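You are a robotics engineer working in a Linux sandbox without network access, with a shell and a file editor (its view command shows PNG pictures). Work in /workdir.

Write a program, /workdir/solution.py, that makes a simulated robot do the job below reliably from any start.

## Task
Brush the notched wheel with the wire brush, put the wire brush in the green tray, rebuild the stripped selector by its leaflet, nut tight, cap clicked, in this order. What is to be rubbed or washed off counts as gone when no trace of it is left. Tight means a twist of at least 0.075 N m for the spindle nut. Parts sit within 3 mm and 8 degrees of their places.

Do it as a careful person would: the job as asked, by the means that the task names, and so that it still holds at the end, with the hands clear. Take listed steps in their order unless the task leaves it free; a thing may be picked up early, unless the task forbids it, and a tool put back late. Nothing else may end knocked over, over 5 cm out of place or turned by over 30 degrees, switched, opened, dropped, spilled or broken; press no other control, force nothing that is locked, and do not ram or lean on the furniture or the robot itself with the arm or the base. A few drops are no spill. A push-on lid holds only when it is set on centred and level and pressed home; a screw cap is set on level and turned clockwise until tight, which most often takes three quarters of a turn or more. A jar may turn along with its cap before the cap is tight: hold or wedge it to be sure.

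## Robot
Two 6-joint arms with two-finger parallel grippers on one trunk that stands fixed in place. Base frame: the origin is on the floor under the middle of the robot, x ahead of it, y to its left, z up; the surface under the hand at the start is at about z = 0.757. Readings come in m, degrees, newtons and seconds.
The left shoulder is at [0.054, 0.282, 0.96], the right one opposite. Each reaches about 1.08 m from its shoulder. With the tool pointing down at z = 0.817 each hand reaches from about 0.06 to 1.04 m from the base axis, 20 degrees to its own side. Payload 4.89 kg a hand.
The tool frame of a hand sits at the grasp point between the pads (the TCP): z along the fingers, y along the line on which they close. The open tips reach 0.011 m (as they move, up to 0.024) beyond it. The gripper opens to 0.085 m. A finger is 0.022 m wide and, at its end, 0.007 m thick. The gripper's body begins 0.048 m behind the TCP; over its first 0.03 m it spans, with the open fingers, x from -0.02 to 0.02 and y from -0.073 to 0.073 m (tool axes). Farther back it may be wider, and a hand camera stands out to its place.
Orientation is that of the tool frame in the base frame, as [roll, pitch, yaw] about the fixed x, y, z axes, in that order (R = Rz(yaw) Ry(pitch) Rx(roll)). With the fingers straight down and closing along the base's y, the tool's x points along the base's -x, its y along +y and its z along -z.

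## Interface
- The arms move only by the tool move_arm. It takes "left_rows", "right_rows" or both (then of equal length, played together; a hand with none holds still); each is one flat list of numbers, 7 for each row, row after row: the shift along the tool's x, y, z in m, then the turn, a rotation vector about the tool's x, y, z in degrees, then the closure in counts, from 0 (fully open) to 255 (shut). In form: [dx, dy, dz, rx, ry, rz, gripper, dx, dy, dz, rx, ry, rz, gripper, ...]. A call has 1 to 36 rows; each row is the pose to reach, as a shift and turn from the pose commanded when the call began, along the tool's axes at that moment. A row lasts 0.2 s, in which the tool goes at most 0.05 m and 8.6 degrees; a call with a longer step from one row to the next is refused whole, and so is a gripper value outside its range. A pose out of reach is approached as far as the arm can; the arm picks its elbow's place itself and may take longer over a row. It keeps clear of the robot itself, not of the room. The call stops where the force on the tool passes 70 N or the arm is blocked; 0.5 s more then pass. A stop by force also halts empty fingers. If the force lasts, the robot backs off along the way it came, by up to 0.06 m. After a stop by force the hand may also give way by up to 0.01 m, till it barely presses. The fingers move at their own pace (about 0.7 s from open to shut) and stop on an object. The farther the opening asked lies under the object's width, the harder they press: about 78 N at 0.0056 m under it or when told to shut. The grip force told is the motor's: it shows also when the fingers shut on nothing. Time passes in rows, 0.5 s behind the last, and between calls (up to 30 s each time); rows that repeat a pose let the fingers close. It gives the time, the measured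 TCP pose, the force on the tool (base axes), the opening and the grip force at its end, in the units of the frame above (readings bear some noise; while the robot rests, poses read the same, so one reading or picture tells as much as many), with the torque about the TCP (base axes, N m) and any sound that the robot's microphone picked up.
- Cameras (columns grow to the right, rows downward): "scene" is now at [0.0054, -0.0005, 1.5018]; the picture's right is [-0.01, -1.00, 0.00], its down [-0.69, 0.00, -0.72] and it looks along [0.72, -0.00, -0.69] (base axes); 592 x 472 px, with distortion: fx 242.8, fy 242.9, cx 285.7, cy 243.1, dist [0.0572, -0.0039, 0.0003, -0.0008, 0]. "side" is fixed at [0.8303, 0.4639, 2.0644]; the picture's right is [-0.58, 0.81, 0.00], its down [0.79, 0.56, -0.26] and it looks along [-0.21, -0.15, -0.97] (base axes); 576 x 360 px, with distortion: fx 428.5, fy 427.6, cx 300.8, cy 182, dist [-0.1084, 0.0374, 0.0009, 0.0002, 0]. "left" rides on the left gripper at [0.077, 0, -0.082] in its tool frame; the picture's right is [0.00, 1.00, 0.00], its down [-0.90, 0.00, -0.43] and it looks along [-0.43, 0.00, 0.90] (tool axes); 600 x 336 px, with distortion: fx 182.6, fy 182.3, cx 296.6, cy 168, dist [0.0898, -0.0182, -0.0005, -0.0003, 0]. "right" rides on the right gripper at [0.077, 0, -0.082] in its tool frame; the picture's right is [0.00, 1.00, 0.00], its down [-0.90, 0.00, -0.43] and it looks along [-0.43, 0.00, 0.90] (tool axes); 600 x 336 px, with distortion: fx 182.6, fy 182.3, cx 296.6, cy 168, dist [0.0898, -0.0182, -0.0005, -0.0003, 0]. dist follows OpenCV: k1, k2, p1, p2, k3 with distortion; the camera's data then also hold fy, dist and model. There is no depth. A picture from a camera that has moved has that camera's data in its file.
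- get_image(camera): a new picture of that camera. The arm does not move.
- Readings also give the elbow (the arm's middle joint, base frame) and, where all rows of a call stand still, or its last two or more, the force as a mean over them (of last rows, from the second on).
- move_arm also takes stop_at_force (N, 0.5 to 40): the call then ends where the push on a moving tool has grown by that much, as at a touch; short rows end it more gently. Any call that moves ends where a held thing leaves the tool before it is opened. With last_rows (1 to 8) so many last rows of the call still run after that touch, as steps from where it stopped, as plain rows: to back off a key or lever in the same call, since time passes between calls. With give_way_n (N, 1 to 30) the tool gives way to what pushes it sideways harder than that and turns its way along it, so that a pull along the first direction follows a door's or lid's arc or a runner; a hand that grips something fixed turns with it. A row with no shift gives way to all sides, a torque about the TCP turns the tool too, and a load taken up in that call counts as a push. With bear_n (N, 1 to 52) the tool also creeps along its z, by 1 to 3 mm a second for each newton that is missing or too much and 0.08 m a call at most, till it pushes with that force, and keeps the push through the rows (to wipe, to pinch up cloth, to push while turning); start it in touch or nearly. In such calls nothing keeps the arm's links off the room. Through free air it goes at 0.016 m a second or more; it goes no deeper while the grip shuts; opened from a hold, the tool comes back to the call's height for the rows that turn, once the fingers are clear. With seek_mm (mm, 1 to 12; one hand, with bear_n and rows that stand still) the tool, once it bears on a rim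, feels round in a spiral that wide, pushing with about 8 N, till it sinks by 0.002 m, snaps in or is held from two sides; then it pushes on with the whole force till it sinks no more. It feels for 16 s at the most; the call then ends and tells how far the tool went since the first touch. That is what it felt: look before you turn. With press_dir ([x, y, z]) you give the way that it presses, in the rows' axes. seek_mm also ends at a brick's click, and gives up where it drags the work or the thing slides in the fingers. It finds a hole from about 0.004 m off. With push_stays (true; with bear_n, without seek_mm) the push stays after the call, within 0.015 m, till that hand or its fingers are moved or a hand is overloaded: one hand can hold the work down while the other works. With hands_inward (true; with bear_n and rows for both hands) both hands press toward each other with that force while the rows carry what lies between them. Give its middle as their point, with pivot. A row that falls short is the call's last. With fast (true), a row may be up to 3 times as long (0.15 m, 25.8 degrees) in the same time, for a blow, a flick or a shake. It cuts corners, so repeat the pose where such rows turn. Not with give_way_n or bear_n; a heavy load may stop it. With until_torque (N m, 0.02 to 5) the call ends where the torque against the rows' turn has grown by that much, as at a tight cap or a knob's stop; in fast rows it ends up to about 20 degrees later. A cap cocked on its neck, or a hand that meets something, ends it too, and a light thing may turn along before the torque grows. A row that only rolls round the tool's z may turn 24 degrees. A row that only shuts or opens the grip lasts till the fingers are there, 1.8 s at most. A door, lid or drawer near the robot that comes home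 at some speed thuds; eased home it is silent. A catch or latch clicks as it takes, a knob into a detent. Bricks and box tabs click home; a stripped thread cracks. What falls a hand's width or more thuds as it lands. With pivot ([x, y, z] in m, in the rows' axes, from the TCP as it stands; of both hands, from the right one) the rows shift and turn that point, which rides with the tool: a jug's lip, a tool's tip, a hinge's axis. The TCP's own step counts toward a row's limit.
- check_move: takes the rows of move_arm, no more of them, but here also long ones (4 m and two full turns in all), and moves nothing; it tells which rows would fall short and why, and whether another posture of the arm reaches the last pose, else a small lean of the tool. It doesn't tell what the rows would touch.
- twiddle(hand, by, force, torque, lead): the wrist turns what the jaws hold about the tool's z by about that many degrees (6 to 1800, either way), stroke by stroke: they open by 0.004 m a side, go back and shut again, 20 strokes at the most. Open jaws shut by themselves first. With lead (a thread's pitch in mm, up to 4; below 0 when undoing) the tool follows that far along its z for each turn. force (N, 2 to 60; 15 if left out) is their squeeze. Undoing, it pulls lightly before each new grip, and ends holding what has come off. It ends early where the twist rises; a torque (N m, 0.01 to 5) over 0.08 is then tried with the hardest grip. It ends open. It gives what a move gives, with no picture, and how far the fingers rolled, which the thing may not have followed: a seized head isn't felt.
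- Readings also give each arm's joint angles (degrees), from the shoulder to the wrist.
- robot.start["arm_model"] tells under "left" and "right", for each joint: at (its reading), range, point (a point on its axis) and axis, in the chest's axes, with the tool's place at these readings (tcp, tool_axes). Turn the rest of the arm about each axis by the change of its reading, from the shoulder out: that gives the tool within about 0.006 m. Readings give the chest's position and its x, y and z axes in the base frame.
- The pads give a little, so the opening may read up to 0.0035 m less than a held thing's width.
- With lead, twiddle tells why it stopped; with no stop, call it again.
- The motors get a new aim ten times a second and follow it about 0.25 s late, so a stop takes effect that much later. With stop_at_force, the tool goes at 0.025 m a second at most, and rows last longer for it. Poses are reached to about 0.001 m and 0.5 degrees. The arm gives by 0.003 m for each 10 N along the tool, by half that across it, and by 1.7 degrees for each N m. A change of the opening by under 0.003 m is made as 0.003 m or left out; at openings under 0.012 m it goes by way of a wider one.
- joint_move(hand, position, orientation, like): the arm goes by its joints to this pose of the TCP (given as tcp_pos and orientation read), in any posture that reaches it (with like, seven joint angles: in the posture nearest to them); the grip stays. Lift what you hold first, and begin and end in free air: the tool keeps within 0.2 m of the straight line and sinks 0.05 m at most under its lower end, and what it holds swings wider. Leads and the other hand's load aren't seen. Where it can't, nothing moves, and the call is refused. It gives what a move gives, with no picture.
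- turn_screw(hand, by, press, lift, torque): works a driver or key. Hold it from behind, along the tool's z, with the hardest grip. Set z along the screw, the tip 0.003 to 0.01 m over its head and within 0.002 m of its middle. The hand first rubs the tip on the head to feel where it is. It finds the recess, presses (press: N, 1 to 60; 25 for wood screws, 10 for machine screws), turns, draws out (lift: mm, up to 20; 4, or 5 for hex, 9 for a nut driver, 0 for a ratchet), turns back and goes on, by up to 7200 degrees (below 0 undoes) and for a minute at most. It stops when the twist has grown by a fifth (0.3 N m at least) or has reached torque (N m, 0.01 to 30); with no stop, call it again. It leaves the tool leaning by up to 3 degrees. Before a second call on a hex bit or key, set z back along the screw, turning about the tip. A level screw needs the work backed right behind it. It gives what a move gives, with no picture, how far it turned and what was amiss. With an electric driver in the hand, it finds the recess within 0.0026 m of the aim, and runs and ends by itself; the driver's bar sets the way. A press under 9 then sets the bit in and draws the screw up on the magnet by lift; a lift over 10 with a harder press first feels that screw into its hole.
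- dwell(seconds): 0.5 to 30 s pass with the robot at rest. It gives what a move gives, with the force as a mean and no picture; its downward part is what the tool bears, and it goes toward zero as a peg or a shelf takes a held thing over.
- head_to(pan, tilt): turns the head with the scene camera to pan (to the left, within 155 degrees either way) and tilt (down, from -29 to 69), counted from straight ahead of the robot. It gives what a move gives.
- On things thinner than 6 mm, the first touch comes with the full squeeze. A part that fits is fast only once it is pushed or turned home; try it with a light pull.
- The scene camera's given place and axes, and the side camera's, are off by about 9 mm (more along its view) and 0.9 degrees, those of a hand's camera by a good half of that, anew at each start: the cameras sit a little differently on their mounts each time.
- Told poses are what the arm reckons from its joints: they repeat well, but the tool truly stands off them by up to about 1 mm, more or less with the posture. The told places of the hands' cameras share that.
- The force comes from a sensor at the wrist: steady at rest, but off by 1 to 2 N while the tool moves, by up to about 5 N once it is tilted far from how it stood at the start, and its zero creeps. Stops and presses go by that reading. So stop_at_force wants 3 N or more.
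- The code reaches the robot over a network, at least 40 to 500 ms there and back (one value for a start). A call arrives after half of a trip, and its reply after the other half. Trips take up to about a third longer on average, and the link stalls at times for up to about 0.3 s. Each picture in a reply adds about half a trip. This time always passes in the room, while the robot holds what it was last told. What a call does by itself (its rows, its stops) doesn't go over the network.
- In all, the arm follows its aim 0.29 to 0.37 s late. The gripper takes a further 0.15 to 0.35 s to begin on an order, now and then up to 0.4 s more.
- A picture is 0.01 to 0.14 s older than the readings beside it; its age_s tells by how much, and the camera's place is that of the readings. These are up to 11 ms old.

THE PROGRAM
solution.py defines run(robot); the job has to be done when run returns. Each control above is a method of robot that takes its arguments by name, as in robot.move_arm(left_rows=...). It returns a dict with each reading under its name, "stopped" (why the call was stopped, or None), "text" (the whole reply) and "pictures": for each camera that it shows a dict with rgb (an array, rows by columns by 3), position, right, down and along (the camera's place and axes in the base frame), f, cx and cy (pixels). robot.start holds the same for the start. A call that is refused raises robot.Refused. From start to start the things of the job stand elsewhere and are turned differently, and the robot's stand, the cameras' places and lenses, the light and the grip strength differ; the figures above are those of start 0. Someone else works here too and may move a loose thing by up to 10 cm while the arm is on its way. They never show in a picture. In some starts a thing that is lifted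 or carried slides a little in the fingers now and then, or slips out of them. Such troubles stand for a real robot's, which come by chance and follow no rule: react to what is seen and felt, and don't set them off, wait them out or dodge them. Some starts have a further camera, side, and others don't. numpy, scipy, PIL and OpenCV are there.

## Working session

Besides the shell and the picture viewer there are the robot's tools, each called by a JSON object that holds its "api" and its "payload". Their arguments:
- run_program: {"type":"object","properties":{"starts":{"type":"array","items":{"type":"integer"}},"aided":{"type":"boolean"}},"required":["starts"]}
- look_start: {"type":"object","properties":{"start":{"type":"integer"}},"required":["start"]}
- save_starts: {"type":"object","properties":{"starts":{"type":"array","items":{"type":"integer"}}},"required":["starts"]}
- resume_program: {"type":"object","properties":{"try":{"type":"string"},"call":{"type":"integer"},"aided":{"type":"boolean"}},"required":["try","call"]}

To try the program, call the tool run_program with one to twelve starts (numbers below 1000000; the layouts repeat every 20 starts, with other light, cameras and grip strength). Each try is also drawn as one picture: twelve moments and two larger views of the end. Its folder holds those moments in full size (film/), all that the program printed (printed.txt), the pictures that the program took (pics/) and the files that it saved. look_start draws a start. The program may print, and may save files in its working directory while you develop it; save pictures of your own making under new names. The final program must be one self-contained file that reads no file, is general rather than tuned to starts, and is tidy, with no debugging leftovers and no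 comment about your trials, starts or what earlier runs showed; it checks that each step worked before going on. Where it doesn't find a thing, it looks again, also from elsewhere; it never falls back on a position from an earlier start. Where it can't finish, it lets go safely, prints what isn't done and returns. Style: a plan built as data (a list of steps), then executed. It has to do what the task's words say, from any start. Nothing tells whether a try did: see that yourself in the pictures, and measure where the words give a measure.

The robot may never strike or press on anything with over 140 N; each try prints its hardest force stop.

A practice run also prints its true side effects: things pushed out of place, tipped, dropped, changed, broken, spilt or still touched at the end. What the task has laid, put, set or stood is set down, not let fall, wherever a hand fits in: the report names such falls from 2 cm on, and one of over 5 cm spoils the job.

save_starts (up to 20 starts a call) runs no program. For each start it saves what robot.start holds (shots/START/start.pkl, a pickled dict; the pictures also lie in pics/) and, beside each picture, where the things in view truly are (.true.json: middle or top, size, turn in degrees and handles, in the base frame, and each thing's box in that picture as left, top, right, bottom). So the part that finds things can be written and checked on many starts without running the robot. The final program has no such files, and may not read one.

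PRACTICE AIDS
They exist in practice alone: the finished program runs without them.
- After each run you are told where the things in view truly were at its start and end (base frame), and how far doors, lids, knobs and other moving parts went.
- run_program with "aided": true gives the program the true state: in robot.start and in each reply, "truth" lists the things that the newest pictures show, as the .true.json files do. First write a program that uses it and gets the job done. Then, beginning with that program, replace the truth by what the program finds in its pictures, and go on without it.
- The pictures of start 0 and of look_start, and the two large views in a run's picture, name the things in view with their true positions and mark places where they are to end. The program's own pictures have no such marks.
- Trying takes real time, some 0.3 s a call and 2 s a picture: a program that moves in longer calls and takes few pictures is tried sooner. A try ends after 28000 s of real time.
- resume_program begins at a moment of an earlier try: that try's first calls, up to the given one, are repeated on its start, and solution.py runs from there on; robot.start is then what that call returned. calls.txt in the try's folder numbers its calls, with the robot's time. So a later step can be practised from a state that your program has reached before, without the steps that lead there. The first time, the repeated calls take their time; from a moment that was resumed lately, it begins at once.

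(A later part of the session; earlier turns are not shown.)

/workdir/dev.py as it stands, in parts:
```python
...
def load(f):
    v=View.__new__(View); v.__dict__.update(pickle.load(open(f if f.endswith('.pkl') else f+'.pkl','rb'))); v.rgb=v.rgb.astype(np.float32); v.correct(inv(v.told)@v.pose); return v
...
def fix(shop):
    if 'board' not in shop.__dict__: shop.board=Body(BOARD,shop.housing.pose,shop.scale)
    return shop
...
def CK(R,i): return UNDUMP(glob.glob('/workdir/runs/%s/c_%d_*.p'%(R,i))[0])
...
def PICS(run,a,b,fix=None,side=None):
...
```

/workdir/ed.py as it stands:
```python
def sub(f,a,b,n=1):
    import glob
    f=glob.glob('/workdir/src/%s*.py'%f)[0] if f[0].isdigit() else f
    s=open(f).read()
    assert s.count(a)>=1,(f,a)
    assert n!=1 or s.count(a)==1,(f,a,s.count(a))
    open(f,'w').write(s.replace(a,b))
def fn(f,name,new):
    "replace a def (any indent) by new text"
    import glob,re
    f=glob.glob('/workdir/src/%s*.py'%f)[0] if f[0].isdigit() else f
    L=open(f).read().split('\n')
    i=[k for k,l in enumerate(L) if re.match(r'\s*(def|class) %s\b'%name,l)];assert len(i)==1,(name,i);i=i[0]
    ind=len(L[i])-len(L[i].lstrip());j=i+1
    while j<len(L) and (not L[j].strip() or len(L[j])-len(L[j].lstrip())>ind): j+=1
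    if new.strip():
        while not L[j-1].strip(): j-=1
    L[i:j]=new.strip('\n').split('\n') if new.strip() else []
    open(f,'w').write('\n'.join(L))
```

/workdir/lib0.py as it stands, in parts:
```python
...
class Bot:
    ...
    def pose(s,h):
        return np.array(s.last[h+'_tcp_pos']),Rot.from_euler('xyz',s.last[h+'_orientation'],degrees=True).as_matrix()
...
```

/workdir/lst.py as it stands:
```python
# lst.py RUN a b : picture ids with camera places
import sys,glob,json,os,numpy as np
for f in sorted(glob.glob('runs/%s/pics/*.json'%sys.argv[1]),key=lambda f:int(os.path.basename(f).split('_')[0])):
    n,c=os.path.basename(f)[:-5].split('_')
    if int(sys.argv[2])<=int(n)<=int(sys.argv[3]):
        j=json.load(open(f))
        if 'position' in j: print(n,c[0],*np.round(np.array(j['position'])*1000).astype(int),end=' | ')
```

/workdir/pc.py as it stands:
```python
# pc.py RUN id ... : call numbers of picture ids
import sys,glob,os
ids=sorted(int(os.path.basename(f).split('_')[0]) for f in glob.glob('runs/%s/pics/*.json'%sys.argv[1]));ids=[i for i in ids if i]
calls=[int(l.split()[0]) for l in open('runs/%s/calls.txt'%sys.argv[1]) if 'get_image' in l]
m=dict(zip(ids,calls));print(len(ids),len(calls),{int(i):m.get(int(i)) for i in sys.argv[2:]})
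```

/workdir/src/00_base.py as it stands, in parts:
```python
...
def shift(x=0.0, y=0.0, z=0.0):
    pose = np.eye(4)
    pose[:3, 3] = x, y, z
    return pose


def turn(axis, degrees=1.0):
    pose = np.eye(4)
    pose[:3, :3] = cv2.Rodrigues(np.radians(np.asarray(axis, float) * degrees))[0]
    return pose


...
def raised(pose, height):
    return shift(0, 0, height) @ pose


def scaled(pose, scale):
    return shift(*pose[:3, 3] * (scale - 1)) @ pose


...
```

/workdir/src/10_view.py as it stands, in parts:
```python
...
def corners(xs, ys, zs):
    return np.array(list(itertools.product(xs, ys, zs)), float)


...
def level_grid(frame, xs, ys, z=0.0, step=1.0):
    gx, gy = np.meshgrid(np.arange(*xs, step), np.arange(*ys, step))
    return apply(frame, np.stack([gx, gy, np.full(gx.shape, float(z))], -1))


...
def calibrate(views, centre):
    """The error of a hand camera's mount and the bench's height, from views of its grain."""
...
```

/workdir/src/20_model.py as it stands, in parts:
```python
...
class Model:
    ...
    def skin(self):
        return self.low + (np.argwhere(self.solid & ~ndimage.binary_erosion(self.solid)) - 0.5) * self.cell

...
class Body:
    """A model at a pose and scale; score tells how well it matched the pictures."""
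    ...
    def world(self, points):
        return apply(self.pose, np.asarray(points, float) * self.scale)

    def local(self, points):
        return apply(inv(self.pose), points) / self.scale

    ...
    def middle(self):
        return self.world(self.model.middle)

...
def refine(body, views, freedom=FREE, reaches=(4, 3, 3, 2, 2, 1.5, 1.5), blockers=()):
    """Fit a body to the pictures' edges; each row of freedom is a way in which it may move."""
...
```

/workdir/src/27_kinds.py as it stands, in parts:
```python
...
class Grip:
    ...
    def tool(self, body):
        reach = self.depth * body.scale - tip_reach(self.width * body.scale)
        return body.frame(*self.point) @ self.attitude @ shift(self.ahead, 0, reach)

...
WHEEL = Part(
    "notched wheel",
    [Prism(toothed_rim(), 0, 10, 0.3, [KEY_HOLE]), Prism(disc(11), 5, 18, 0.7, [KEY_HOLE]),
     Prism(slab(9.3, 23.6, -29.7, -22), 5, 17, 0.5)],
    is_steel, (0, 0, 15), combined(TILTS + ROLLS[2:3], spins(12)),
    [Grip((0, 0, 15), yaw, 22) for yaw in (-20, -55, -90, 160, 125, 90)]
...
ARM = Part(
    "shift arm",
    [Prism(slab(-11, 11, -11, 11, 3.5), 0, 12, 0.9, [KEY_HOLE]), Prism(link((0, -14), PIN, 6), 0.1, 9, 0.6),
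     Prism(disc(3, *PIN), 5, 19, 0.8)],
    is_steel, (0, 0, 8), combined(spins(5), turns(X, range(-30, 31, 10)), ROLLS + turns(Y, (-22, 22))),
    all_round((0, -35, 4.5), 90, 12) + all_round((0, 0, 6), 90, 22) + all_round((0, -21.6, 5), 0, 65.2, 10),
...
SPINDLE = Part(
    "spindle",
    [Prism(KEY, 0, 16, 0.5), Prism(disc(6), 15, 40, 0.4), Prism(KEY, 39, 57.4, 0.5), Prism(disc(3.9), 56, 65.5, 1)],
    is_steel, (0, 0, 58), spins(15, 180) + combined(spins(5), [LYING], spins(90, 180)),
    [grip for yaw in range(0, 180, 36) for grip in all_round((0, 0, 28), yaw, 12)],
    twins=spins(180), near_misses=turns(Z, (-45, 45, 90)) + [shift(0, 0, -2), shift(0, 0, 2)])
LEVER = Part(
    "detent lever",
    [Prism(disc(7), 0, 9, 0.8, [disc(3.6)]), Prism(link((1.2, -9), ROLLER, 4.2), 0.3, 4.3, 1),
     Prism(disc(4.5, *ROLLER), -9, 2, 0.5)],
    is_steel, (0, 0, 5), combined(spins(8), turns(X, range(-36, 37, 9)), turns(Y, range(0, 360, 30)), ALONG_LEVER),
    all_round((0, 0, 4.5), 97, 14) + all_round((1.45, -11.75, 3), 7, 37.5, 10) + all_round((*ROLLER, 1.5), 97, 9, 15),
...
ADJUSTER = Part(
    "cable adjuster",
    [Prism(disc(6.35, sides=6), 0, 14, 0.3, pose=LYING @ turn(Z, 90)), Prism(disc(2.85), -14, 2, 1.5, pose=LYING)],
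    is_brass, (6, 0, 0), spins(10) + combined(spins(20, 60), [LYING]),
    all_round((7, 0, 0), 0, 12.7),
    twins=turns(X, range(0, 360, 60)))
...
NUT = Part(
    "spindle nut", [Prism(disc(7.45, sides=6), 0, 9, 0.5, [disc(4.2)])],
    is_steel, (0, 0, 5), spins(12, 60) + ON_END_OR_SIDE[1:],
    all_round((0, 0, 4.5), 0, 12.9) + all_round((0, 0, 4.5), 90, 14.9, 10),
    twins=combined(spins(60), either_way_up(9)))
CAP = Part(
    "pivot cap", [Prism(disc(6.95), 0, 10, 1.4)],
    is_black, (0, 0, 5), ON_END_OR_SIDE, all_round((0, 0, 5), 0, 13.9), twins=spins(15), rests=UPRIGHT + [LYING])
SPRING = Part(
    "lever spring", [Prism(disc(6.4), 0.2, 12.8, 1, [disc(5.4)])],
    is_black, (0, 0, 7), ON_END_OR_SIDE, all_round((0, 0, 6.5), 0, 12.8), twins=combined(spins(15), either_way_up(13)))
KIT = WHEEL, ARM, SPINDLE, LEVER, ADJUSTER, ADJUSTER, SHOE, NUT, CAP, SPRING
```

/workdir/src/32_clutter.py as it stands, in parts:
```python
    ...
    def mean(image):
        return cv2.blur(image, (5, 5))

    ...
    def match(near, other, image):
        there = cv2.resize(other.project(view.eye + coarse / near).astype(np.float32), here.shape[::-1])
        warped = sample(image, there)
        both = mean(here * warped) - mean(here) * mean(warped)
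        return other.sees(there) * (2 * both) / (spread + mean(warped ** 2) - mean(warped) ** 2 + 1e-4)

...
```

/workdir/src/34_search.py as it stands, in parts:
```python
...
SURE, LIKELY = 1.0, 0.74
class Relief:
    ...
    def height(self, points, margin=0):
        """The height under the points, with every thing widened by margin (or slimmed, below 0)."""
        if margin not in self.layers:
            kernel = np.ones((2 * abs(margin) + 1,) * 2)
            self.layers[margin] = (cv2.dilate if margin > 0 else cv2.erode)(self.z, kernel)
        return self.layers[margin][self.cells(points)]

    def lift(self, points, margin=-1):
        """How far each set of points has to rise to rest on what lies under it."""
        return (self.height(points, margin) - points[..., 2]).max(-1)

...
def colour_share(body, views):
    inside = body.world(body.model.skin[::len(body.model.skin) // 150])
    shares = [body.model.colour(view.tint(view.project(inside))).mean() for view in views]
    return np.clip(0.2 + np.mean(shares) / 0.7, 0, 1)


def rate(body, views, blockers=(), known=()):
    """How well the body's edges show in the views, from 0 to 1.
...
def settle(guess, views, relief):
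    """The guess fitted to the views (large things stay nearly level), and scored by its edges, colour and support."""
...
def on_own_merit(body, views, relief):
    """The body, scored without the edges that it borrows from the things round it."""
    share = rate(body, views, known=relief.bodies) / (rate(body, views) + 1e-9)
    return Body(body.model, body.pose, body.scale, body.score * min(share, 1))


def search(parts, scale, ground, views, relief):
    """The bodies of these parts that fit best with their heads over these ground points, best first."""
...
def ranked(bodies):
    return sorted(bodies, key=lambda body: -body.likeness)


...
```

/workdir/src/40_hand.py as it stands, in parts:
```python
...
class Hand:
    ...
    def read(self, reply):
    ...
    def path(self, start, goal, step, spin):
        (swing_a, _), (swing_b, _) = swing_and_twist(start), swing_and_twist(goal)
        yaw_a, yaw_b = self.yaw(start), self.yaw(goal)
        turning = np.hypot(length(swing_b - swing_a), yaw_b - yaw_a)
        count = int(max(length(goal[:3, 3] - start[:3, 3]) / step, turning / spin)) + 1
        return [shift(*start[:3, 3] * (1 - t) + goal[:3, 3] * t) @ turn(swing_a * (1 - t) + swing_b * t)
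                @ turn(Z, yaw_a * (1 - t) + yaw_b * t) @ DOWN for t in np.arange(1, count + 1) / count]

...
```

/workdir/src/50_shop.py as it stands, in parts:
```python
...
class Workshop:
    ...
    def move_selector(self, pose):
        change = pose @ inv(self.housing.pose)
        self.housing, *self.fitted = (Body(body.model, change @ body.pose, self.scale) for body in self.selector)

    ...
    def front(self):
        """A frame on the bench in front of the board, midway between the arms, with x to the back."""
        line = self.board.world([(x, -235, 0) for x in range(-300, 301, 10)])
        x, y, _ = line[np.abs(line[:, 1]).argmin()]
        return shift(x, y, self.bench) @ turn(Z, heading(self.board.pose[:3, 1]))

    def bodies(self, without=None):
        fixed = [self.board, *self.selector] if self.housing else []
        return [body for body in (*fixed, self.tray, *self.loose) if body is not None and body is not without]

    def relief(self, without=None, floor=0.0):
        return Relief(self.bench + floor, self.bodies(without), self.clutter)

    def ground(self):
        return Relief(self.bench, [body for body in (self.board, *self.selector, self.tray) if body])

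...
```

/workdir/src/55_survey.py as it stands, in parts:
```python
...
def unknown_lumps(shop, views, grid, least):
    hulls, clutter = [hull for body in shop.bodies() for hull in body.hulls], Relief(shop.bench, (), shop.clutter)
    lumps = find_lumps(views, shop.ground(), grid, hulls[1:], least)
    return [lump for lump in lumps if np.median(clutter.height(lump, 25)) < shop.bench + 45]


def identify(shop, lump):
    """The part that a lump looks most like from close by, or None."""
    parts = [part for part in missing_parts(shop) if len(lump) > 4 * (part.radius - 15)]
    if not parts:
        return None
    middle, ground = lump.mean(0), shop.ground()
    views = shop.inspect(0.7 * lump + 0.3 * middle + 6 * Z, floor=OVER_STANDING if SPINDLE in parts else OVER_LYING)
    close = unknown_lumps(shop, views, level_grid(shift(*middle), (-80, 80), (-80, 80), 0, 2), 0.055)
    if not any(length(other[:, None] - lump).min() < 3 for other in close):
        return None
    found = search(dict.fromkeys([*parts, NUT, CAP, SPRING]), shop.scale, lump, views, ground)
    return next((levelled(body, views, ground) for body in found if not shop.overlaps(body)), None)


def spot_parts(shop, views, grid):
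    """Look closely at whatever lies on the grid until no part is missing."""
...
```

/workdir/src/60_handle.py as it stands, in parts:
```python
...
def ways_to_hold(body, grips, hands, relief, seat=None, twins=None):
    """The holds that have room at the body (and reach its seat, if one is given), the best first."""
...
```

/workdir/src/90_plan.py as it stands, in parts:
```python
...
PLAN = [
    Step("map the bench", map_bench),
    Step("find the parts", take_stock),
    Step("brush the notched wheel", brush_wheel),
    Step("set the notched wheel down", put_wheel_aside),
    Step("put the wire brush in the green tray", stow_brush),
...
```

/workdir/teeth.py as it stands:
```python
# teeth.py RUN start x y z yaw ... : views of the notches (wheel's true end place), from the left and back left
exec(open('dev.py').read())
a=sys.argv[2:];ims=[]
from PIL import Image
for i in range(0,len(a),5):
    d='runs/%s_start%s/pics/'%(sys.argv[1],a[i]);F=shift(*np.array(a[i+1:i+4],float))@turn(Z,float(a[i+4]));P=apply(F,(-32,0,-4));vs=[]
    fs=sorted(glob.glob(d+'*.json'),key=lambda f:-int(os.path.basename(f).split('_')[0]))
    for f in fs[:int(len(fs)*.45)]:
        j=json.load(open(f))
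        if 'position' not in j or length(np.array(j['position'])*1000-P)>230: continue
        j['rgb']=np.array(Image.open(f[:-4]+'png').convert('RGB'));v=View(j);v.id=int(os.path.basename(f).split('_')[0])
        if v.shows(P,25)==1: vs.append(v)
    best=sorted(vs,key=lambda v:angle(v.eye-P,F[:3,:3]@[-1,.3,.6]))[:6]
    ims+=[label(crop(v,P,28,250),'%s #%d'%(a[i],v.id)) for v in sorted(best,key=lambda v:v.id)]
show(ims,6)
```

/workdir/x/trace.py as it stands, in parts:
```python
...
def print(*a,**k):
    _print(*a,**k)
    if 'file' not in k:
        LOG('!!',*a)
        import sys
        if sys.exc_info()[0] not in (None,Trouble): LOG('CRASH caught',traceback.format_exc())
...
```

View /workdir/v/a.png

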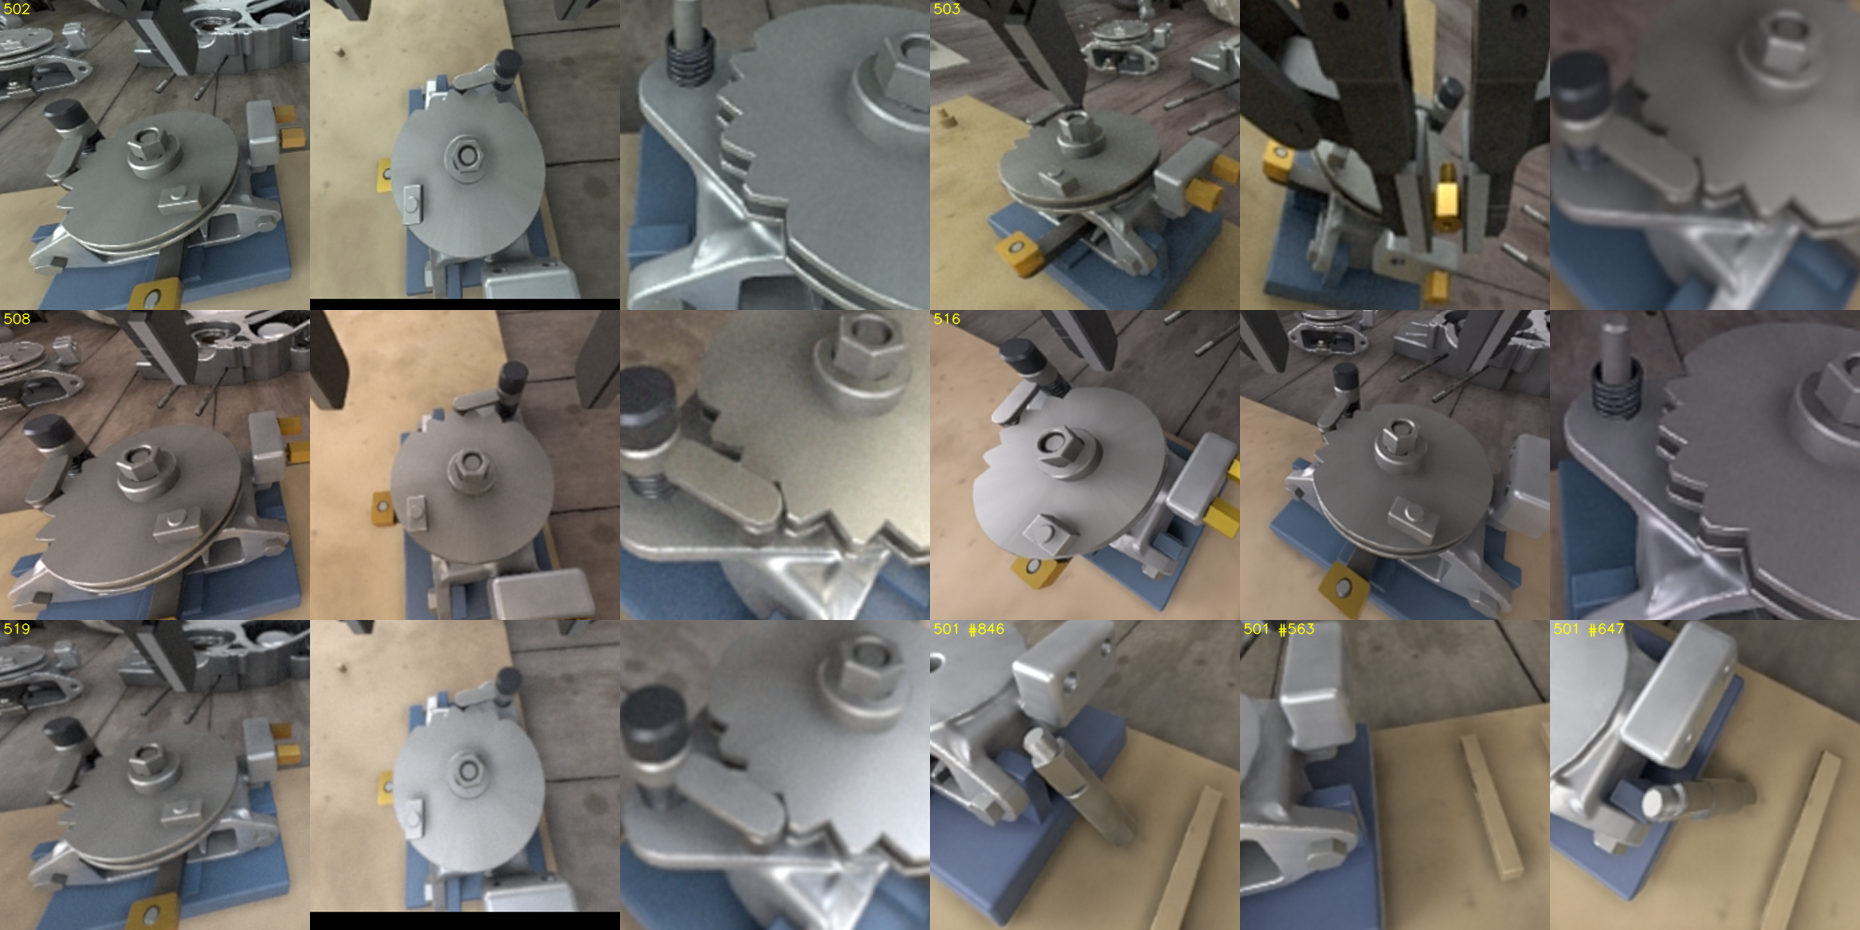

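```bash
cd /workdir; sed -n '65,294p' src/34_search.py; python3 lst.py 054_start501 560 668
```

```text
def disagreement(views, relief, grid, prisms):
    """How much the views differ on the ground at the grid's points: they do where something lies there."""
    details, weights = [], []
    upper = grid[..., 2] > grid[..., 2].min() + 4
    for view in views:
        pixels, rays = view.project(grid), view.eye - grid
        seen = (sample(uncovered(view, prisms), pixels, cv2.INTER_NEAREST) > 0) & (length(rays) < 360)
        for rise in (1, 3, 6):
            seen &= relief.height(grid + rays * rise / rays[..., 2:]) < grid[..., 2] + rise
        logs, detail = np.log(sample(view.rgb, pixels) + 20), 0
        for level in (upper, ~upper):
            mask = (seen & level).astype(np.float32)[..., None]
            fine, coarse = (blur(logs * mask, sigma) / (blur(mask, sigma)[..., None] + 1e-6) for sigma in (0.9, 6))
            detail += (fine - coarse) * mask
        details.append(detail)
        weights.append(np.float32(seen * (200 / length(rays)) ** 4))
    shares = np.array(weights)[..., None] / (np.sum(weights, 0)[..., None] + 1e-3)
    common = (shares * details).sum(0)
    contrast = cv2.morphologyEx(common, cv2.MORPH_GRADIENT, np.ones((3, 3))).mean(-1)
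    return np.sqrt((shares * (details - common) ** 2).sum(0).mean(-1)) - 0.12 * contrast


def find_lumps(views, relief, grid, prisms, least):
    """Sets of ground points (of a 2 mm grid) on which unknown things lie, the plainest first."""
    grid = np.dstack([grid[..., :2], relief.height(grid)])
    merit = ndimage.median_filter(disagreement(views, relief, grid, prisms), 7)
    lumps = []
    while merit.max() > least and len(lumps) < 25:
        peak = np.unravel_index(merit.argmax(), merit.shape)
        labels = ndimage.label((merit > 0.025 + 0.05 * merit[peak]) & (length(grid - grid[peak]) < 80))[0]
        lump = labels == labels[peak]
        lumps.append(grid[lump])
        merit[ndimage.binary_dilation(lump, iterations=3)] = 0
    return [lump for lump in lumps if len(lump) > 10]


def dark_points(views, height):
    """Points at this height on whatever is darker than its surroundings and wider than a crack."""
    grid = level_grid(shift(750, 0, height), (-600, 600), (-700, 700), 0, 2)
    light, total = 0, 1e-9
    for view in views:
        pixels = view.project(grid)
        weight = view.sees(pixels) * (200 / length(grid - view.eye)) ** 6
        light += weight * view.tint(pixels)[..., 0]
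        total += weight
    fine, coarse = (cv2.morphologyEx(light / total, cv2.MORPH_CLOSE, np.ones((size, size))) for size in (4, 25))
    return grid[coarse - fine > 0.3]


def find_ridges(cloud, bench, span):
    """Poses of long, narrow and low things in a cloud of points, the plainest first."""
    step, centre, reach = 3.0, np.array([750, 0, bench]), 600
    cloud = cloud[length(cloud - centre) < reach - step] - centre
    heights = np.zeros((int(2 * reach / step),) * 2, np.float32)
    np.maximum.at(heights, tuple(((cloud[:, 1::-1] + reach) / step + 0.5).astype(int).T), cloud[:, 2])
    ridges = []
    for yaw in range(0, 180, 3):
        grid = level_grid(turn(Z, yaw), (-reach, reach), (-reach, reach), 0, step)
        turned = sample(heights, (grid[..., :2] + reach) / step, cv2.INTER_NEAREST)
        low, tall, taken = (cv2.blur(cells.astype(np.float32), (int(span / step), 5))
                            for cells in ((turned > 9) & (turned < 42), turned >= 42, turned > 12))
        fit = low - tall - sum(np.roll(taken, rows, 0) for rows in (-11, -7, 7, 11))
        cell = np.unravel_index(fit.argmax(), fit.shape)
        ridges.append((fit[cell], shift(*centre + grid[cell]) @ turn(Z, yaw)))
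    return [pose for fit, pose in sorted(ridges, key=lambda entry: -entry[0]) if fit > 0.08]


def guess_poses(part, scale, spot, views, relief):
    """Bodies of this part, with their heads within 4.5 mm of the spot, whose edges match the views best."""
    lies = part.lies[:, :3, :3]
    feelers = ((part.feelers - part.head) * scale @ lies.transpose(0, 2, 1)).astype(np.float32)
    squares = (spot + corners((-3, 0, 3), (-3, 0, 3), [0])).astype(np.float32)
    lifts = relief.lift(squares[:, None, None] + feelers)
    spot = np.r_[spot[:2], np.median(lifts)]
    centres = lifts + (lies @ (part.mass_centre - part.head))[:, 2] * scale
    square, lie = np.nonzero(centres < centres.min(1, keepdims=True) + 0.3 * part.radius + 2)
    heads = squares[square] + lifts[square, lie, None] * Z
    heads = (heads[:, None] + corners((-0.75, 0.75), (-0.75, 0.75), [0])).reshape(-1, 3)
    lie = np.repeat(lie, 4)
    directions, all_points, all_tangents = part.aspects
    fit = np.zeros(len(lie))
    for view in views:
        aspect = (unit(view.eye - spot) @ lies @ directions.T).argmax(1)
        turned = lies.transpose(0, 2, 1).astype(np.float32)
        flatten = (view.project(spot + np.eye(3) * 0.5) - view.project(spot - np.eye(3) * 0.5)).astype(np.float32)
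        offsets = (all_points[aspect] - part.head.astype(np.float32)) @ turned * np.float32(scale)
        nearness = 1 / (1 + offsets @ np.float32(view.pose[:3, 2] / ((spot - view.eye) @ view.pose[:3, 2])))
        along = unit(all_tangents[aspect] @ (turned @ flatten))
        phase = -(along[..., 0] - 1j * along[..., 1]) ** 2
        pixels = (offsets @ flatten * nearness[..., None])[lie] + np.float32(view.project(heads) + 0.5)[:, None]
        index = pixels[..., 1].astype(np.int32) * view.free.shape[1] + pixels[..., 0].astype(np.int32)
        fit += (view.soft_edges.take(index, mode="clip") * phase[lie]).real.mean(1) / len(views)
        keep = np.argsort(-fit)[:len(fit) // 4 + 300]
        fit, heads, lie = fit[keep], heads[keep], lie[keep]
    bodies = []
    while len(bodies) < 4 and fit.max() > 0:
        best = fit.argmax()
        bodies.append(Body(part, shift(*heads[best]) @ part.lies[lie[best]] @ shift(*-part.head * scale), scale))
        bodies[-1].score = fit[best] * colour_share(bodies[-1], views)
        fit[(np.einsum("nij,ij->n", lies, lies[lie[best]]) > 2.6)[lie]] = 0
    return bodies


def colour_share(body, views):
    inside = body.world(body.model.skin[::len(body.model.skin) // 150])
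    shares = [body.model.colour(view.tint(view.project(inside))).mean() for view in views]
    return np.clip(0.2 + np.mean(shares) / 0.7, 0, 1)


def rate(body, views, blockers=(), known=()):
    """How well the body's edges show in the views, from 0 to 1.

    Long straight edges count for less, and those that it shares with known bodies not at all.
    """
    total, weights = 0, 5.0
    for view in views:
        _, pixels, normals, outline, _ = body.edges(view, blockers)
        if len(pixels):
            offsets, trust = find_edges(view, pixels, normals, 1.5)
            field = sample(view.edge_field, pixels + normals * offsets[:, None])
            along = field / (np.abs(field) + 1e-12) * (normals @ [1, -1j]) ** 2
            rarity = ((normals @ normals.T > 0.96).mean(1) + 0.03) ** -0.6
            weight = np.where(outline, 1, 0.6) * rarity / rarity.mean()
            for other in known:
                _, taken, across, _, _ = other.edges(view)
                apart = pixels[:, None] - taken
                close = (np.abs((apart * across).sum(2)) < 1.5) & (length(apart) < 6)
                weight[(close & (np.abs(normals @ across.T) > 0.94)).any(1)] = 0
            total += weight @ (trust * np.exp(-0.5 * (offsets / 0.6) ** 2) * along.real.clip(0) ** 4)
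            weights += weight.sum()
    return total / weights


def settle(guess, views, relief):
    """The guess fitted to the views (large things stay nearly level), and scored by its edges, colour and support."""
    blockers = [body for body in relief.bodies
                if body.model.hides(body.local(guess.feelers + Z), body.local(views[0].eye)).any()]
    freedom = np.diag([3, 3, 0.5, 0.7, 0.7, 5, 0] if guess.model.radius > 60 else [3, 3, 1, 5, 5, 10, 0])
    body = refine(guess, views, freedom, (2.5, 2, 2, 1.5, 1.5), blockers)
    afloat = max(abs(relief.lift(body.world(body.model.skin[::20]))) - 1.5, 0)
    shown = np.mean([view.sees(view.project(body.feelers)) for view in views])
    credible = colour_share(body, views) * min(0.3 + shown, 1) / (1 + (afloat / 4) ** 2)
    body.score = rate(body, views, blockers) * credible
    return body


def polish(body, views, relief):
    """Try the poses that are easily mistaken for this one, for as long as they fit better."""
    best = ranked([body] + [settle(body.at(body.pose @ miss), views, relief) for miss in body.model.near_misses])[0]
    return polish(best, views, relief) if best.score > 1.05 * body.score else best


def on_own_merit(body, views, relief):
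    """The body, scored without the edges that it borrows from the things round it."""
    share = rate(body, views, known=relief.bodies) / (rate(body, views) + 1e-9)
    return Body(body.model, body.pose, body.scale, body.score * min(share, 1))


def search(parts, scale, ground, views, relief):
    """The bodies of these parts that fit best with their heads over these ground points, best first."""
    spots = np.unique(np.round(ground[:, :2] / 9), axis=0) * 9
    spots = np.c_[spots, np.zeros(len(spots))]
    guesses = [ranked(guess for spot in spots for guess in guess_poses(part, scale, spot, views, relief))
               for part in parts]
    guesses = [guess for some in guesses for guess in some[:10 if some and some[0].model.radius > 18 else 4]]
    best = max((guess.likeness for guess in guesses), default=0)
    bodies = ranked(settle(guess, views, relief) for guess in guesses if guess.likeness > 0.55 * best)
    return ranked(on_own_merit(polish(body, views, relief), views, relief) for body in bodies[:3])


def best_shuffle(body, views, moves):
    """The body after that one of the moves (given along its line) which brings it onto its edges and its colour."""
    def moved(points):
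        return points @ moves[:, :3, :3].transpose(0, 2, 1) + moves[:, None, :3, 3]

    moves, edges, colour = body.line @ moves @ inv(body.line), 0, 0
    inside = moved(body.world(body.model.skin[::len(body.model.skin) // 40]))
    for view in views:
        world, _, normals, outline, _ = body.edges(view)
        world, normals = world[outline][::2], normals[outline][::2]
        edges += (sample(view.soft_edges, view.project(moved(world))) @ (normals @ [1, -1j]) ** 2).real
        colour += body.model.colour(view.tint(view.project(inside))).mean(1)
    return body.at(moves[(edges * colour).argmax()] @ body.pose)


def fits_along(start, views, relief):
    """Fits of a long body near its line, lying level or tipped."""
    shuffles = np.array([shift(0, aside) @ turn(Z, yaw) for aside in range(-30, 31, 2) for yaw in range(-9, 10)])
    level = [best_shuffle(start.at(start.frame(offset)), views, shuffles) for offset in range(-90, 91, 30)]
    tipped = [best_shuffle(rest, views, shuffles) for guess, rest in zip(level, map(relief.tipped, level))
              if length(rest.feelers - guess.feelers).max() > 3]
    for guesses in (level, tipped):
        guesses = [refine(guess, views, np.diag([5, 5, 0.5, 0.7, 0.7, 3, 0]), (4, 3, 2)) for guess in guesses]
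        for guess in sorted(guesses, key=lambda guess: -rate(guess, views))[:2]:
            slides = (guess.at(guess.frame(slide)) for slide in range(-18, 19, 3))
            yield settle(max(slides, key=lambda body: rate(body, views)), views, relief)


def search_along(part, scale, line, views, relief, rounds=3):
    """The body of a long part that fits best along the x axis of a level pose, or along a doubtful fit near it.

    It loses score if it fits nearly as well the other way round, as on any long thing.
    """
    starts = [relief.rested(Body(part, line @ way @ lie @ shift(*-part.middle * scale), scale))
              for way, lie in itertools.product(spins(180), part.lies)]
    bodies = ranked(body for start in starts for body in fits_along(start, views, relief))
    best = bodies[0]
    rival = max(body.score for body in bodies if body.pose[:3, 0] @ best.pose[:3, 0] < 0)
    best = on_own_merit(Body(part, best.pose, scale, min(best.score, 3 * best.score - 2.5 * rival)), views, relief)
    if rounds == 1 or best.likeness > 1.2 * SURE:
        return best
    return ranked([best, search_along(part, scale, best.line, views, relief, rounds - 1)])[0]


def ranked(bodies):
    return sorted(bodies, key=lambda body: -body.likeness)


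def levelled(body, views, relief):
    """The body set flat on the ground, if the views show it nearly so."""
    axes = np.r_[body.pose[:3, :3].T, -body.pose[:3, :3].T]
    up = axes[axes[:, 2].argmax()]
    if angle(up, Z) > max(4.5, 90 / body.model.radius):
        return body
    flat = body.at(shift(*body.middle) @ turn(unit(np.cross(up, Z)), angle(up, Z)) @ shift(*-body.middle) @ body.pose)
    lift = relief.lift(flat.world(flat.model.skin)) + 0.5 * flat.model.cell
    if abs(lift) > 2.5:
        return body
    return body.at(refine(flat.at(raised(flat.pose, lift)), views, LEVEL, (2, 1.5, 1.5)).pose)

560 r 669 90 915 | 563 r 696 -9 924 | 565 r 761 56 954 | 567 r 705 -86 935 | 569 r 660 -177 914 | 571 r 734 -246 923 | 573 r 757 -158 953 | 576 r 759 134 958 | 578 r 674 93 960 | 580 r 705 -18 960 | 582 r 772 44 978 | 584 r 692 -142 948 | 594 l 735 -55 974 | 596 l 814 -41 975 | 599 l 870 29 976 | 601 l 793 15 976 | 603 l 665 146 974 | 605 l 650 46 974 | 607 l 788 25 975 | 609 l 803 123 976 | 613 r 634 -52 972 | 615 r 770 -75 974 | 618 l 896 128 876 | 620 l 890 51 894 | 622 l 890 72 874 | 624 l 876 139 905 | 627 l 653 134 873 | 629 l 706 76 873 | 631 l 775 110 872 | 634 l 720 150 903 | 639 r 720 27 930 | 641 r 691 -62 919 | 644 r 768 -115 919 | 647 r 777 -32 950 | 650 l 911 143 922 | 653 l 886 102 980 | 656 l 836 47 1030 | 658 l 847 116 951 | 660 l 848 241 917 | 662 l 792 184 918 | 664 l 831 115 918 | 666 l 853 184 948 | 
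```

```bash
cd /workdir && cat > t4.py <<'E'
import glob,re
for f in sorted(glob.glob('runs/0[23]*/log.txt')):
    if f<'runs/026': continue
    L=open(f).read().split('\n')
    for i,l in enumerate(L):
        if '!!' in l and 'slipped' in l:
            n=l.split(' slipped')[0].split()[-1]
            pk=max([k for k in range(i) if ' pick ' in L[k]],default=0)
            pre=next((L[k] for k in range(pk,0,-1) if 'confirm '+n in L[k]),'')
            post=next((x for x in L[i:] if 'confirm' in x and 'was '+n in x),'')
            fin=next((x for x in L[i:] if 'confirm '+n in x),'')
            g=lambda s,k:' '.join('%.0f'%float(v) for v in re.findall(r'\[([-\d. ]+)\]',s)[k].split()[:2]) if s else '-'
            c=lambda s:int(re.match(r'\[(\d+)',s)[1])
            print(f[5:8],f[14:-8],n[:5],'+%d'%(c(l)-c(L[pk])),'from',g(pre,0),'at',g(post,-1),'to',g(fin,0),end=' | ')
E
python3 t4.py
```

```text
026 1 brush +49 from 90 -231 at 390 -178 to 390 -178 | 026 1 wheel +54 from 128 3 at 87 -257 to 90 -246 | 026 16 brush +7 from 318 145 at 364 61 to 346 93 | 026 16 wheel +9 from 106 -231 at 33 -111 to 64 -194 | 026 19 wheel +52 from 123 33 at 261 -204 to 267 -192 | 026 19 brush +7 from 406 -221 at 439 -197 to 424 -210 | 027 0 arm +8 from -38 -129 at -39 -129 to -99 -146 | 027 1 wheel +9 from 88 -232 at 15 -106 to 51 -170 | 027 1 cap +8 from -200 -28 at -90 61 to -106 50 | 027 19 nut +14 from -132 -57 at 5 64 to 62 139 | 027 19 nut +37 from 62 139 at 266 -222 to 262 -217 | 027 19 nut +9 from 267 -219 at - to - | 031 10 sprin +7 from 114 -81 at 62 -46 to 54 -65 | 031 10 cap +8 from 86 -228 at -19 -22 to 32 -116 | 031 10 shoe +8 from -42 -60 at 86 -229 to 67 -245 | 032 34 wheel +9 from 139 -54 at 78 -192 to 141 -193 | 032 34 brush +10 from 296 -220 at 300 -258 to 218 -244 | 032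 39 wheel +53 from 123 33 at 264 -222 to 266 -220 | 032 39 arm +6 from 125 -223 at 125 -223 to 132 -225 | 034 34 brush +10 from -125 -232 at -120 -221 to -88 -152 | 035 48 arm +6 from 103 -230 at 105 -229 to 103 -248 | 035 48 sprin +8 from -120 39 at -81 32 to -106 68 | 037 67 sprin +8 from 178 -60 at 52 -12 to 111 -34 | 038 73 wheel +6 from 120 -14 at 120 -14 to 121 -14 | 038 83 brush +56 from 466 -220 at 472 -257 to 426 -256 | 
```

```bash
cd /workdir && grep -n "def shop302" -A16 bev.py; grep -n "feelers\|def skin\|def aspects\|self.radius" src/20_model.py; grep -n "def soft_edges" -A8 src/10_view.py; grep -n "def aspects" -A10 src/20_model.py; head -6 src/34_search.py; python3 -c "
exec(open('dev.py').read())
print([(p.name,len(p.lies),len(p.feelers),round(p.radius)) for p in KIT])"; python3 pc.py 054_start501 584 594
```

```text
3:def shop302(true_tray=True):
4-    shop=fix(CK('030_start2',5)); f=pickle.load(open('fix302.p','rb')); dz=f[1]-shop.bench
5-    shop.bench+=dz
6-    for b in shop.bodies(): b.pose=raised(b.pose,dz)
7-    shop.clutter=shop.clutter+dz*Z
8-    old=[b for b in shop.loose if b.model is BRUSH][0]; shop.loose.remove(old)
9-    for h in shop.hands: h.balks=[]
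10-    if true_tray: shop.tray=shop.tray.at(shift(574,-345,shop.bench)@turn(Z,-90))
11-    return shop,f[0],old
12-def cases(every=1):
13-    shop,fx,old=shop302()
14-    T=dict(centre=[.604,-.348,.777],yaw=116,tilt=100)
15-    yield '302 old line',shop,PICS('046_start302',357,364,fx),old.line,T
16-    yield '302 true line',shop,PICS('046_start302',357,364,fx),shift(604,-348,777)@turn(Z,116),T
17-    yield '302 stale tray',shop302(False)[0],PICS('046_start302',357,364,fx),shift(604,-348,777)@turn(Z,116),T
18-    yield '302 tank',shop,PICS('046_start302',759,765,fx),shift(1105,-270,777)@turn(Z,85),None
19-    for i,s in enumerate(SETS):
90:        self.radius = length(self.vertices - self.middle).max()
104:    def skin(self):
112:    def feelers(self):
122:    def aspects(self):
129:            seen, along, _, outline, _ = self.edge_points(self.middle + direction * max(220, 4 * self.radius))
178:        radius, height = self.model.radius, np.ptp(self.feelers[:, 2])
187:    def feelers(self):
188:        return self.world(self.model.feelers)
99:    def soft_edges(self):
100-        return blur(self.edge_field, 0.7).astype(np.complex64)
101-
102-    def shows(self, point, radius):
103-        """The share of a ball round this point that is in plain view."""
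104-        return self.sees(self.project(point + radius * 0.6 * corners(*[(-1, 0, 1)] * 3))).mean()
105-
106-    def colours(self, points):
107-        """The colours at these points, and which of them are in plain view."""
122:    def aspects(self):
123-        """Directions all round, with some edge points and tangents that are seen from each."""
124-        k = np.arange(200) + 0.5
125-        height = 1 - k / 100
126-        directions = np.c_[np.sqrt(1 - height ** 2)[:, None] * np.c_[np.cos(2.4 * k), np.sin(2.4 * k)], height]
127-        points, tangents = [], []
128-        for direction in directions:
129-            seen, along, _, outline, _ = self.edge_points(self.middle + direction * max(220, 4 * self.radius))
130-            run = np.cumsum(np.where(outline, 1, 0.4))
131-            some = np.searchsorted(run, (np.arange(44) + 0.5) / 44 * run[-1])
132-            points.append(seen[some])
# ---------------------------------------------------------------- searching for parts

# Levels of a body's likeness.
SURE, LIKELY = 1.0, 0.74


[('notched wheel', 960, 48, 40), ('shift arm', 3024, 48, 35), ('spindle', 156, 48, 33), ('detent lever', 4860, 48, 21), ('cable adjuster', 39, 48, 15), ('cable adjuster', 39, 48, 15), ('brass shoe', 54, 48, 11), ('spindle nut', 17, 48, 9), ('pivot cap', 13, 48, 9), ('lever spring', 13, 48, 9)]
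884 884 {584: 533, 594: 543}
```

```bash
cd /workdir && cat > reb.py <<'E'
# rebuild(run, ckrun, step): a dev checkpoint of the same layout, with calibration and heights of a clean run
def rebuild(run,ckrun,step):
    f='ck/%s_cal.p'%run;shop=fix(CK(ckrun,step))
    if not os.path.exists(f):
        vs=[v for v in PICS(run,1,75) if v.eye[2]<1100][:12];o={}
        for h in shop.hands:
            o[h.name]=calibrate([v for v in vs if v.hand.name==h.name],(shop.front@turn(Z,-90)@shift(-40*h.side,0,0))[:3,3])
        pickle.dump(o,open(f,'wb'))
    o=pickle.load(open(f,'rb'));dz=np.mean([x[1] for x in o.values()])-shop.bench
    shop.bench+=dz;shop.clutter=shop.clutter+dz*Z
    for b in shop.bodies(): b.pose=raised(b.pose,dz)
    for h in shop.hands: h.balks=[];h.fix=o[h.name][0]
    def pics(a,b): return sorted([v for h in shop.hands for v in PICS(run,a,b,h.fix,h.name)],key=lambda v:v.id)
    return shop,pics
E
cat > t5.py <<'E'
exec(open('dev.py').read());exec(open('reb.py').read())
shop,pics=rebuild('054_start501','035_start41',6)
g=pics(576,582);shop.move_selector(refine(shop.housing,g,np.diag([5,5,0,0,0,3,0]),(6,4,3,2,2,1.5),shop.fitted).pose)
views=pics(639,647);G=shop.ground()
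best=[]
for tilt in (15,22,30):
  for az in range(60,181,15):
    for roll in (0,45,90,135):
      p=shift(774,-21,806)@turn(Z,az)@turn(Y,tilt)@turn(Z,roll)@shift(*-SPINDLE.middle*shop.scale)
      b=refine(Body(SPINDLE,p,shop.scale),views);b.score=rate(b,views);best.append(b)
for b in ranked(best)[:3]:
    s=settle(b,views,G);m=on_own_merit(s,views,G)
    print(b.middle,b.pose[:3,2],shop.housing.local(b.world([(0,0,0),(0,0,65)])).ravel(),'%.2f %.2f %.2f'%(b.likeness,s.likeness,m.likeness),colour_share(b,views),[round(float(G.lift(b.world(b.model.skin[::20]),k)),1) for k in (-8,-5,-3,-1,2)])
b=ranked(best)[0];pickle.dump(b.pose,open('ck/501_true.p','wb'))
shop.loose=[x for x in shop.loose if x.model is not SPINDLE];R=shop.relief()
st=PLAN[6].details
print(len(ways_to_hold(b,st['grips'],shop.hands,R,shop.housing.pose@scaled(st['seat'],shop.scale))),len(ways_to_hold(b,SPINDLE.carries,shop.hands,R)))
for h in ways_to_hold(b,SPINDLE.carries,shop.hands,R)[:3]: print(h.hand.name,h.cost,h.opening,h.tool[:3,2])
L=unknown_lumps(shop,pics(603,615),level_grid(shift(776,20,0),(-170,170),(-170,170),0,2),0.035)
print([(shop.housing.local(l.mean(0)).round(),len(l)) for l in L[:5]])
L=unknown_lumps(shop,views,level_grid(shift(776,-30,0),(-80,80),(-80,80),0,2),0.055)
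print([(shop.housing.local(l.mean(0)).round(),len(l)) for l in L[:5]])
E
python3 t5.py
```

```text
[776.56 -20.18 806.59] [-0.13  0.36  0.92] [82.74  3.01  2.65 60.63 -8.9  62.6 ] 1.72 2.05 2.05 1.0 [-1.2, -1.2, -1.2, -1.2, -1.2]
[775.43 -20.45 806.57] [-0.05  0.38  0.92] [84.09 -0.45  2.6  60.19 -7.67 62.61] 1.11 1.72 1.72 1.0 [-1.2, -1.2, -1.2, -1.2, 0.1]
[775.66 -20.67 807.02] [-0.12  0.36  0.92] [83.37  2.    3.05 61.26 -9.55 63.07] 1.00 2.05 2.05 1.0 [-1.6, -1.6, -1.6, -1.6, -1.6]
0 56
right 32.16625656758535 19.798450107770545 [ 0.25  0.31 -0.92]
right 32.16625656758536 19.798450107770545 [ 0.25  0.31 -0.92]
right 34.14889753805043 19.798450107770545 [ 0.27  0.47 -0.84]
[(array([-25., 141.,  -9.]), 72), (array([-98., -87.,  -1.]), 75), (array([78.,  8., -1.]), 283), (array([  3., 142.,  -9.]), 123), (array([183.,  68.,  -9.]), 72)]
[(array([80.,  4., -1.]), 350)]
```

```bash
cd /workdir && cat > e3.py <<'E'
from ed import *
sub('34','''SURE, LIKELY = 1.0, 0.74
''','''SURE, LIKELY = 1.0, 0.74
ANY_WAY = Rotation.from_quat(np.random.default_rng(0).normal(size=(20000, 4))).as_matrix().astype(np.float32)
''')
sub('34','''def guess_poses(part, scale, spot, views, relief):
    """Bodies of this part, with their heads within 4.5 mm of the spot, whose edges match the views best."""
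    lies = part.lies[:, :3, :3]
    feelers = ((part.feelers - part.head) * scale @ lies.transpose(0, 2, 1)).astype(np.float32)
    squares = (spot + corners((-3, 0, 3), (-3, 0, 3), [0])).astype(np.float32)
    lifts = relief.lift(squares[:, None, None] + feelers)
    spot = np.r_[spot[:2], np.median(lifts)]
    centres = lifts + (lies @ (part.mass_centre - part.head))[:, 2] * scale
    square, lie = np.nonzero(centres < centres.min(1, keepdims=True) + 0.3 * part.radius + 2)
    heads = squares[square] + lifts[square, lie, None] * Z
    heads = (heads''','''def lying_low(part, scale, squares, relief):
    """How a part may lie with its head over these points: orientations, and for each pose an index and the head."""
    lies = part.lies[:, :3, :3]
    feelers = ((part.feelers - part.head) * scale @ lies.transpose(0, 2, 1)).astype(np.float32)
    lifts = relief.lift(squares[:, None, None] + feelers)
    centres = lifts + (lies @ (part.mass_centre - part.head))[:, 2] * scale
    square, lie = np.nonzero(centres < centres.min(1, keepdims=True) + 0.3 * part.radius + 2)
    return lies, lie, squares[square] + lifts[square, lie, None] * Z


def propped_up(part, scale, squares, relief):
    """How a part may lean on something with its lowest point on these points, in the form of lying_low."""
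    feelers = np.float32((part.feelers - part.head) * scale) @ ANY_WAY.transpose(0, 2, 1)
    feet = feelers[np.arange(len(feelers)), feelers[..., 2].argmin(1), None]
    squares = squares + np.float32(relief.height(squares.mean(0)) * Z)
    points = feelers - feet + squares.mean(0)
    props = (points[..., 2] > squares[0, 2] + 6) & (relief.height(points, 5) > points[..., 2] - 2)
    chosen = props.any(1) & (relief.lift(points, -3) < 3)
    return ANY_WAY[chosen], np.arange(chosen.sum()).repeat(len(squares)), (squares - feet[chosen]).reshape(-1, 3)


def guess_poses(part, scale, spot, views, relief, manner):
    """Bodies of this part, resting in this manner within 4.5 mm of the spot, whose edges match the views best."""
    lies, lie, heads = manner(part, scale, np.float32(spot + corners((-3, 0, 3), (-3, 0, 3), [0])), relief)
    if not len(lie):
        return []
    spot = np.median(heads, 0)
    heads = (heads''')
sub('34','''        bodies.append(Body(part, shift(*heads[best]) @ part.lies[lie[best]] @ shift(*-part.head * scale), scale))
''','''        pose = shift(*heads[best])
        pose[:3, :3] = lies[lie[best]]
        bodies.append(Body(part, pose @ shift(*-part.head * scale), scale))
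''')
sub('34','''def search(parts, scale, ground, views, relief):
    """The bodies of these parts that fit best with their heads over these ground points, best first."""''','''def search(parts, scale, ground, views, relief, manner=lying_low):
    """The bodies of these parts that fit best over these ground points, best first."""''')
sub('34','guess_poses(part, scale, spot, views, relief))','guess_poses(part, scale, spot, views, relief, manner))')
sub('55','''    found = search(dict.fromkeys([*parts, NUT, CAP, SPRING]), shop.scale, lump, views, ground)
''','''    found = search(dict.fromkeys([*parts, NUT, CAP, SPRING]), shop.scale, lump, views, ground)
    if not any(body.likeness > SURE and body.model in parts for body in found):
        leaning = search(dict.fromkeys(p for p in parts if p.radius > 12), shop.scale, lump, views, ground, propped_up)
        found = ranked(found + [body for body in leaning if body.likeness > SURE])
''')
E
PYTHONPATH=. python3 e3.py; cat > t5.py <<'E'
exec(open('dev.py').read());exec(open('reb.py').read())
shop,pics=rebuild('054_start501','035_start41',6)
g=pics(576,582);shop.move_selector(refine(shop.housing,g,np.diag([5,5,0,0,0,3,0]),(6,4,3,2,2,1.5),shop.fitted).pose)
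views=pics(639,647);G=shop.ground()
shop.loose=[x for x in shop.loose if x.model is not SPINDLE]
L=unknown_lumps(shop,pics(603,615),level_grid(shift(776,20,0),(-170,170),(-170,170),0,2),0.035)[2]
for p in (SPINDLE,ARM,WHEEL,LEVER,ADJUSTER):
    t=time.time();r=search([p],shop.scale,L,views,G,propped_up);print(p.name,'%.1fs'%(time.time()-t),[('%.2f'%b.likeness,b.middle.round(),b.pose[:3,2]) for b in r[:2]])
import resource;print(resource.getrusage(0).ru_maxrss>>10)
E
python3 t5.py; cat ev.py | head -30
```

```text
spindle 19.6s [('2.05', array([777., -20., 806.]), array([-0.12,  0.37,  0.92])), ('1.31', array([777., -22., 803.]), array([ 0.12, -0.37, -0.92]))]
shift arm 18.6s [('0.84', array([773., -22., 807.]), array([-0.95, -0.3 , -0.06])), ('0.82', array([774., -24., 804.]), array([-0.99, -0.14, -0.05]))]
notched wheel 12.3s [('0.40', array([785., -27., 812.]), array([0.12, 0.95, 0.28])), ('0.29', array([802., -28., 812.]), array([0.02, 0.94, 0.33]))]
detent lever 19.1s [('0.45', array([779., -26., 793.]), array([-0.38,  0.66, -0.65])), ('0.40', array([784., -27., 793.]), array([-0.65,  0.64, -0.4 ]))]
cable adjuster 16.9s [('0.08', array([777., -26., 789.]), array([ 0.49,  0.84, -0.25])), ('0.07', array([777., -28., 787.]), array([-0.93,  0.06, -0.35]))]
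1146
exec(open('dev.py').read())
for R in sorted(sum([glob.glob('runs/'+a) for a in sys.argv[1:]],[])):
    L={int(l[1:].split('|')[0]):l for l in open(R+'/log.txt') if ' search ' in l};o=[]
    for f in sorted(glob.glob(R+'/s0*.p')):
        n=int(f[-6:-2]);d=UNDUMP(f);T=[t for t in TT(d['views']) if tpart(t)];g=d['ground']
        m=re.search(r'search (\w+) L([\d.]+) \[(.*?)\]',L[n])
        if not m: continue
        p=apply(d['shop'].housing.pose,np.array(m[3].split(),float))
        t=min(T,key=lambda t:length((g-t['c'])[:,:2]).min(),default=None)
        if t is None or length((g-t['c'])[:,:2]).min()>12: o.append('(%s %s)'%(m[1][:4],m[2]))
        else:
            nm=t['name'].split()[-1];e=length(p-t['c'])
            o.append('%s %s'%(m[1][:4],m[2])+('' if nm==m[1] and e<1.8 else ' **%d is %s e%.1f n%d**'%(n,nm,e,len(g))))
    print(R[5:],', '.join(o))
```

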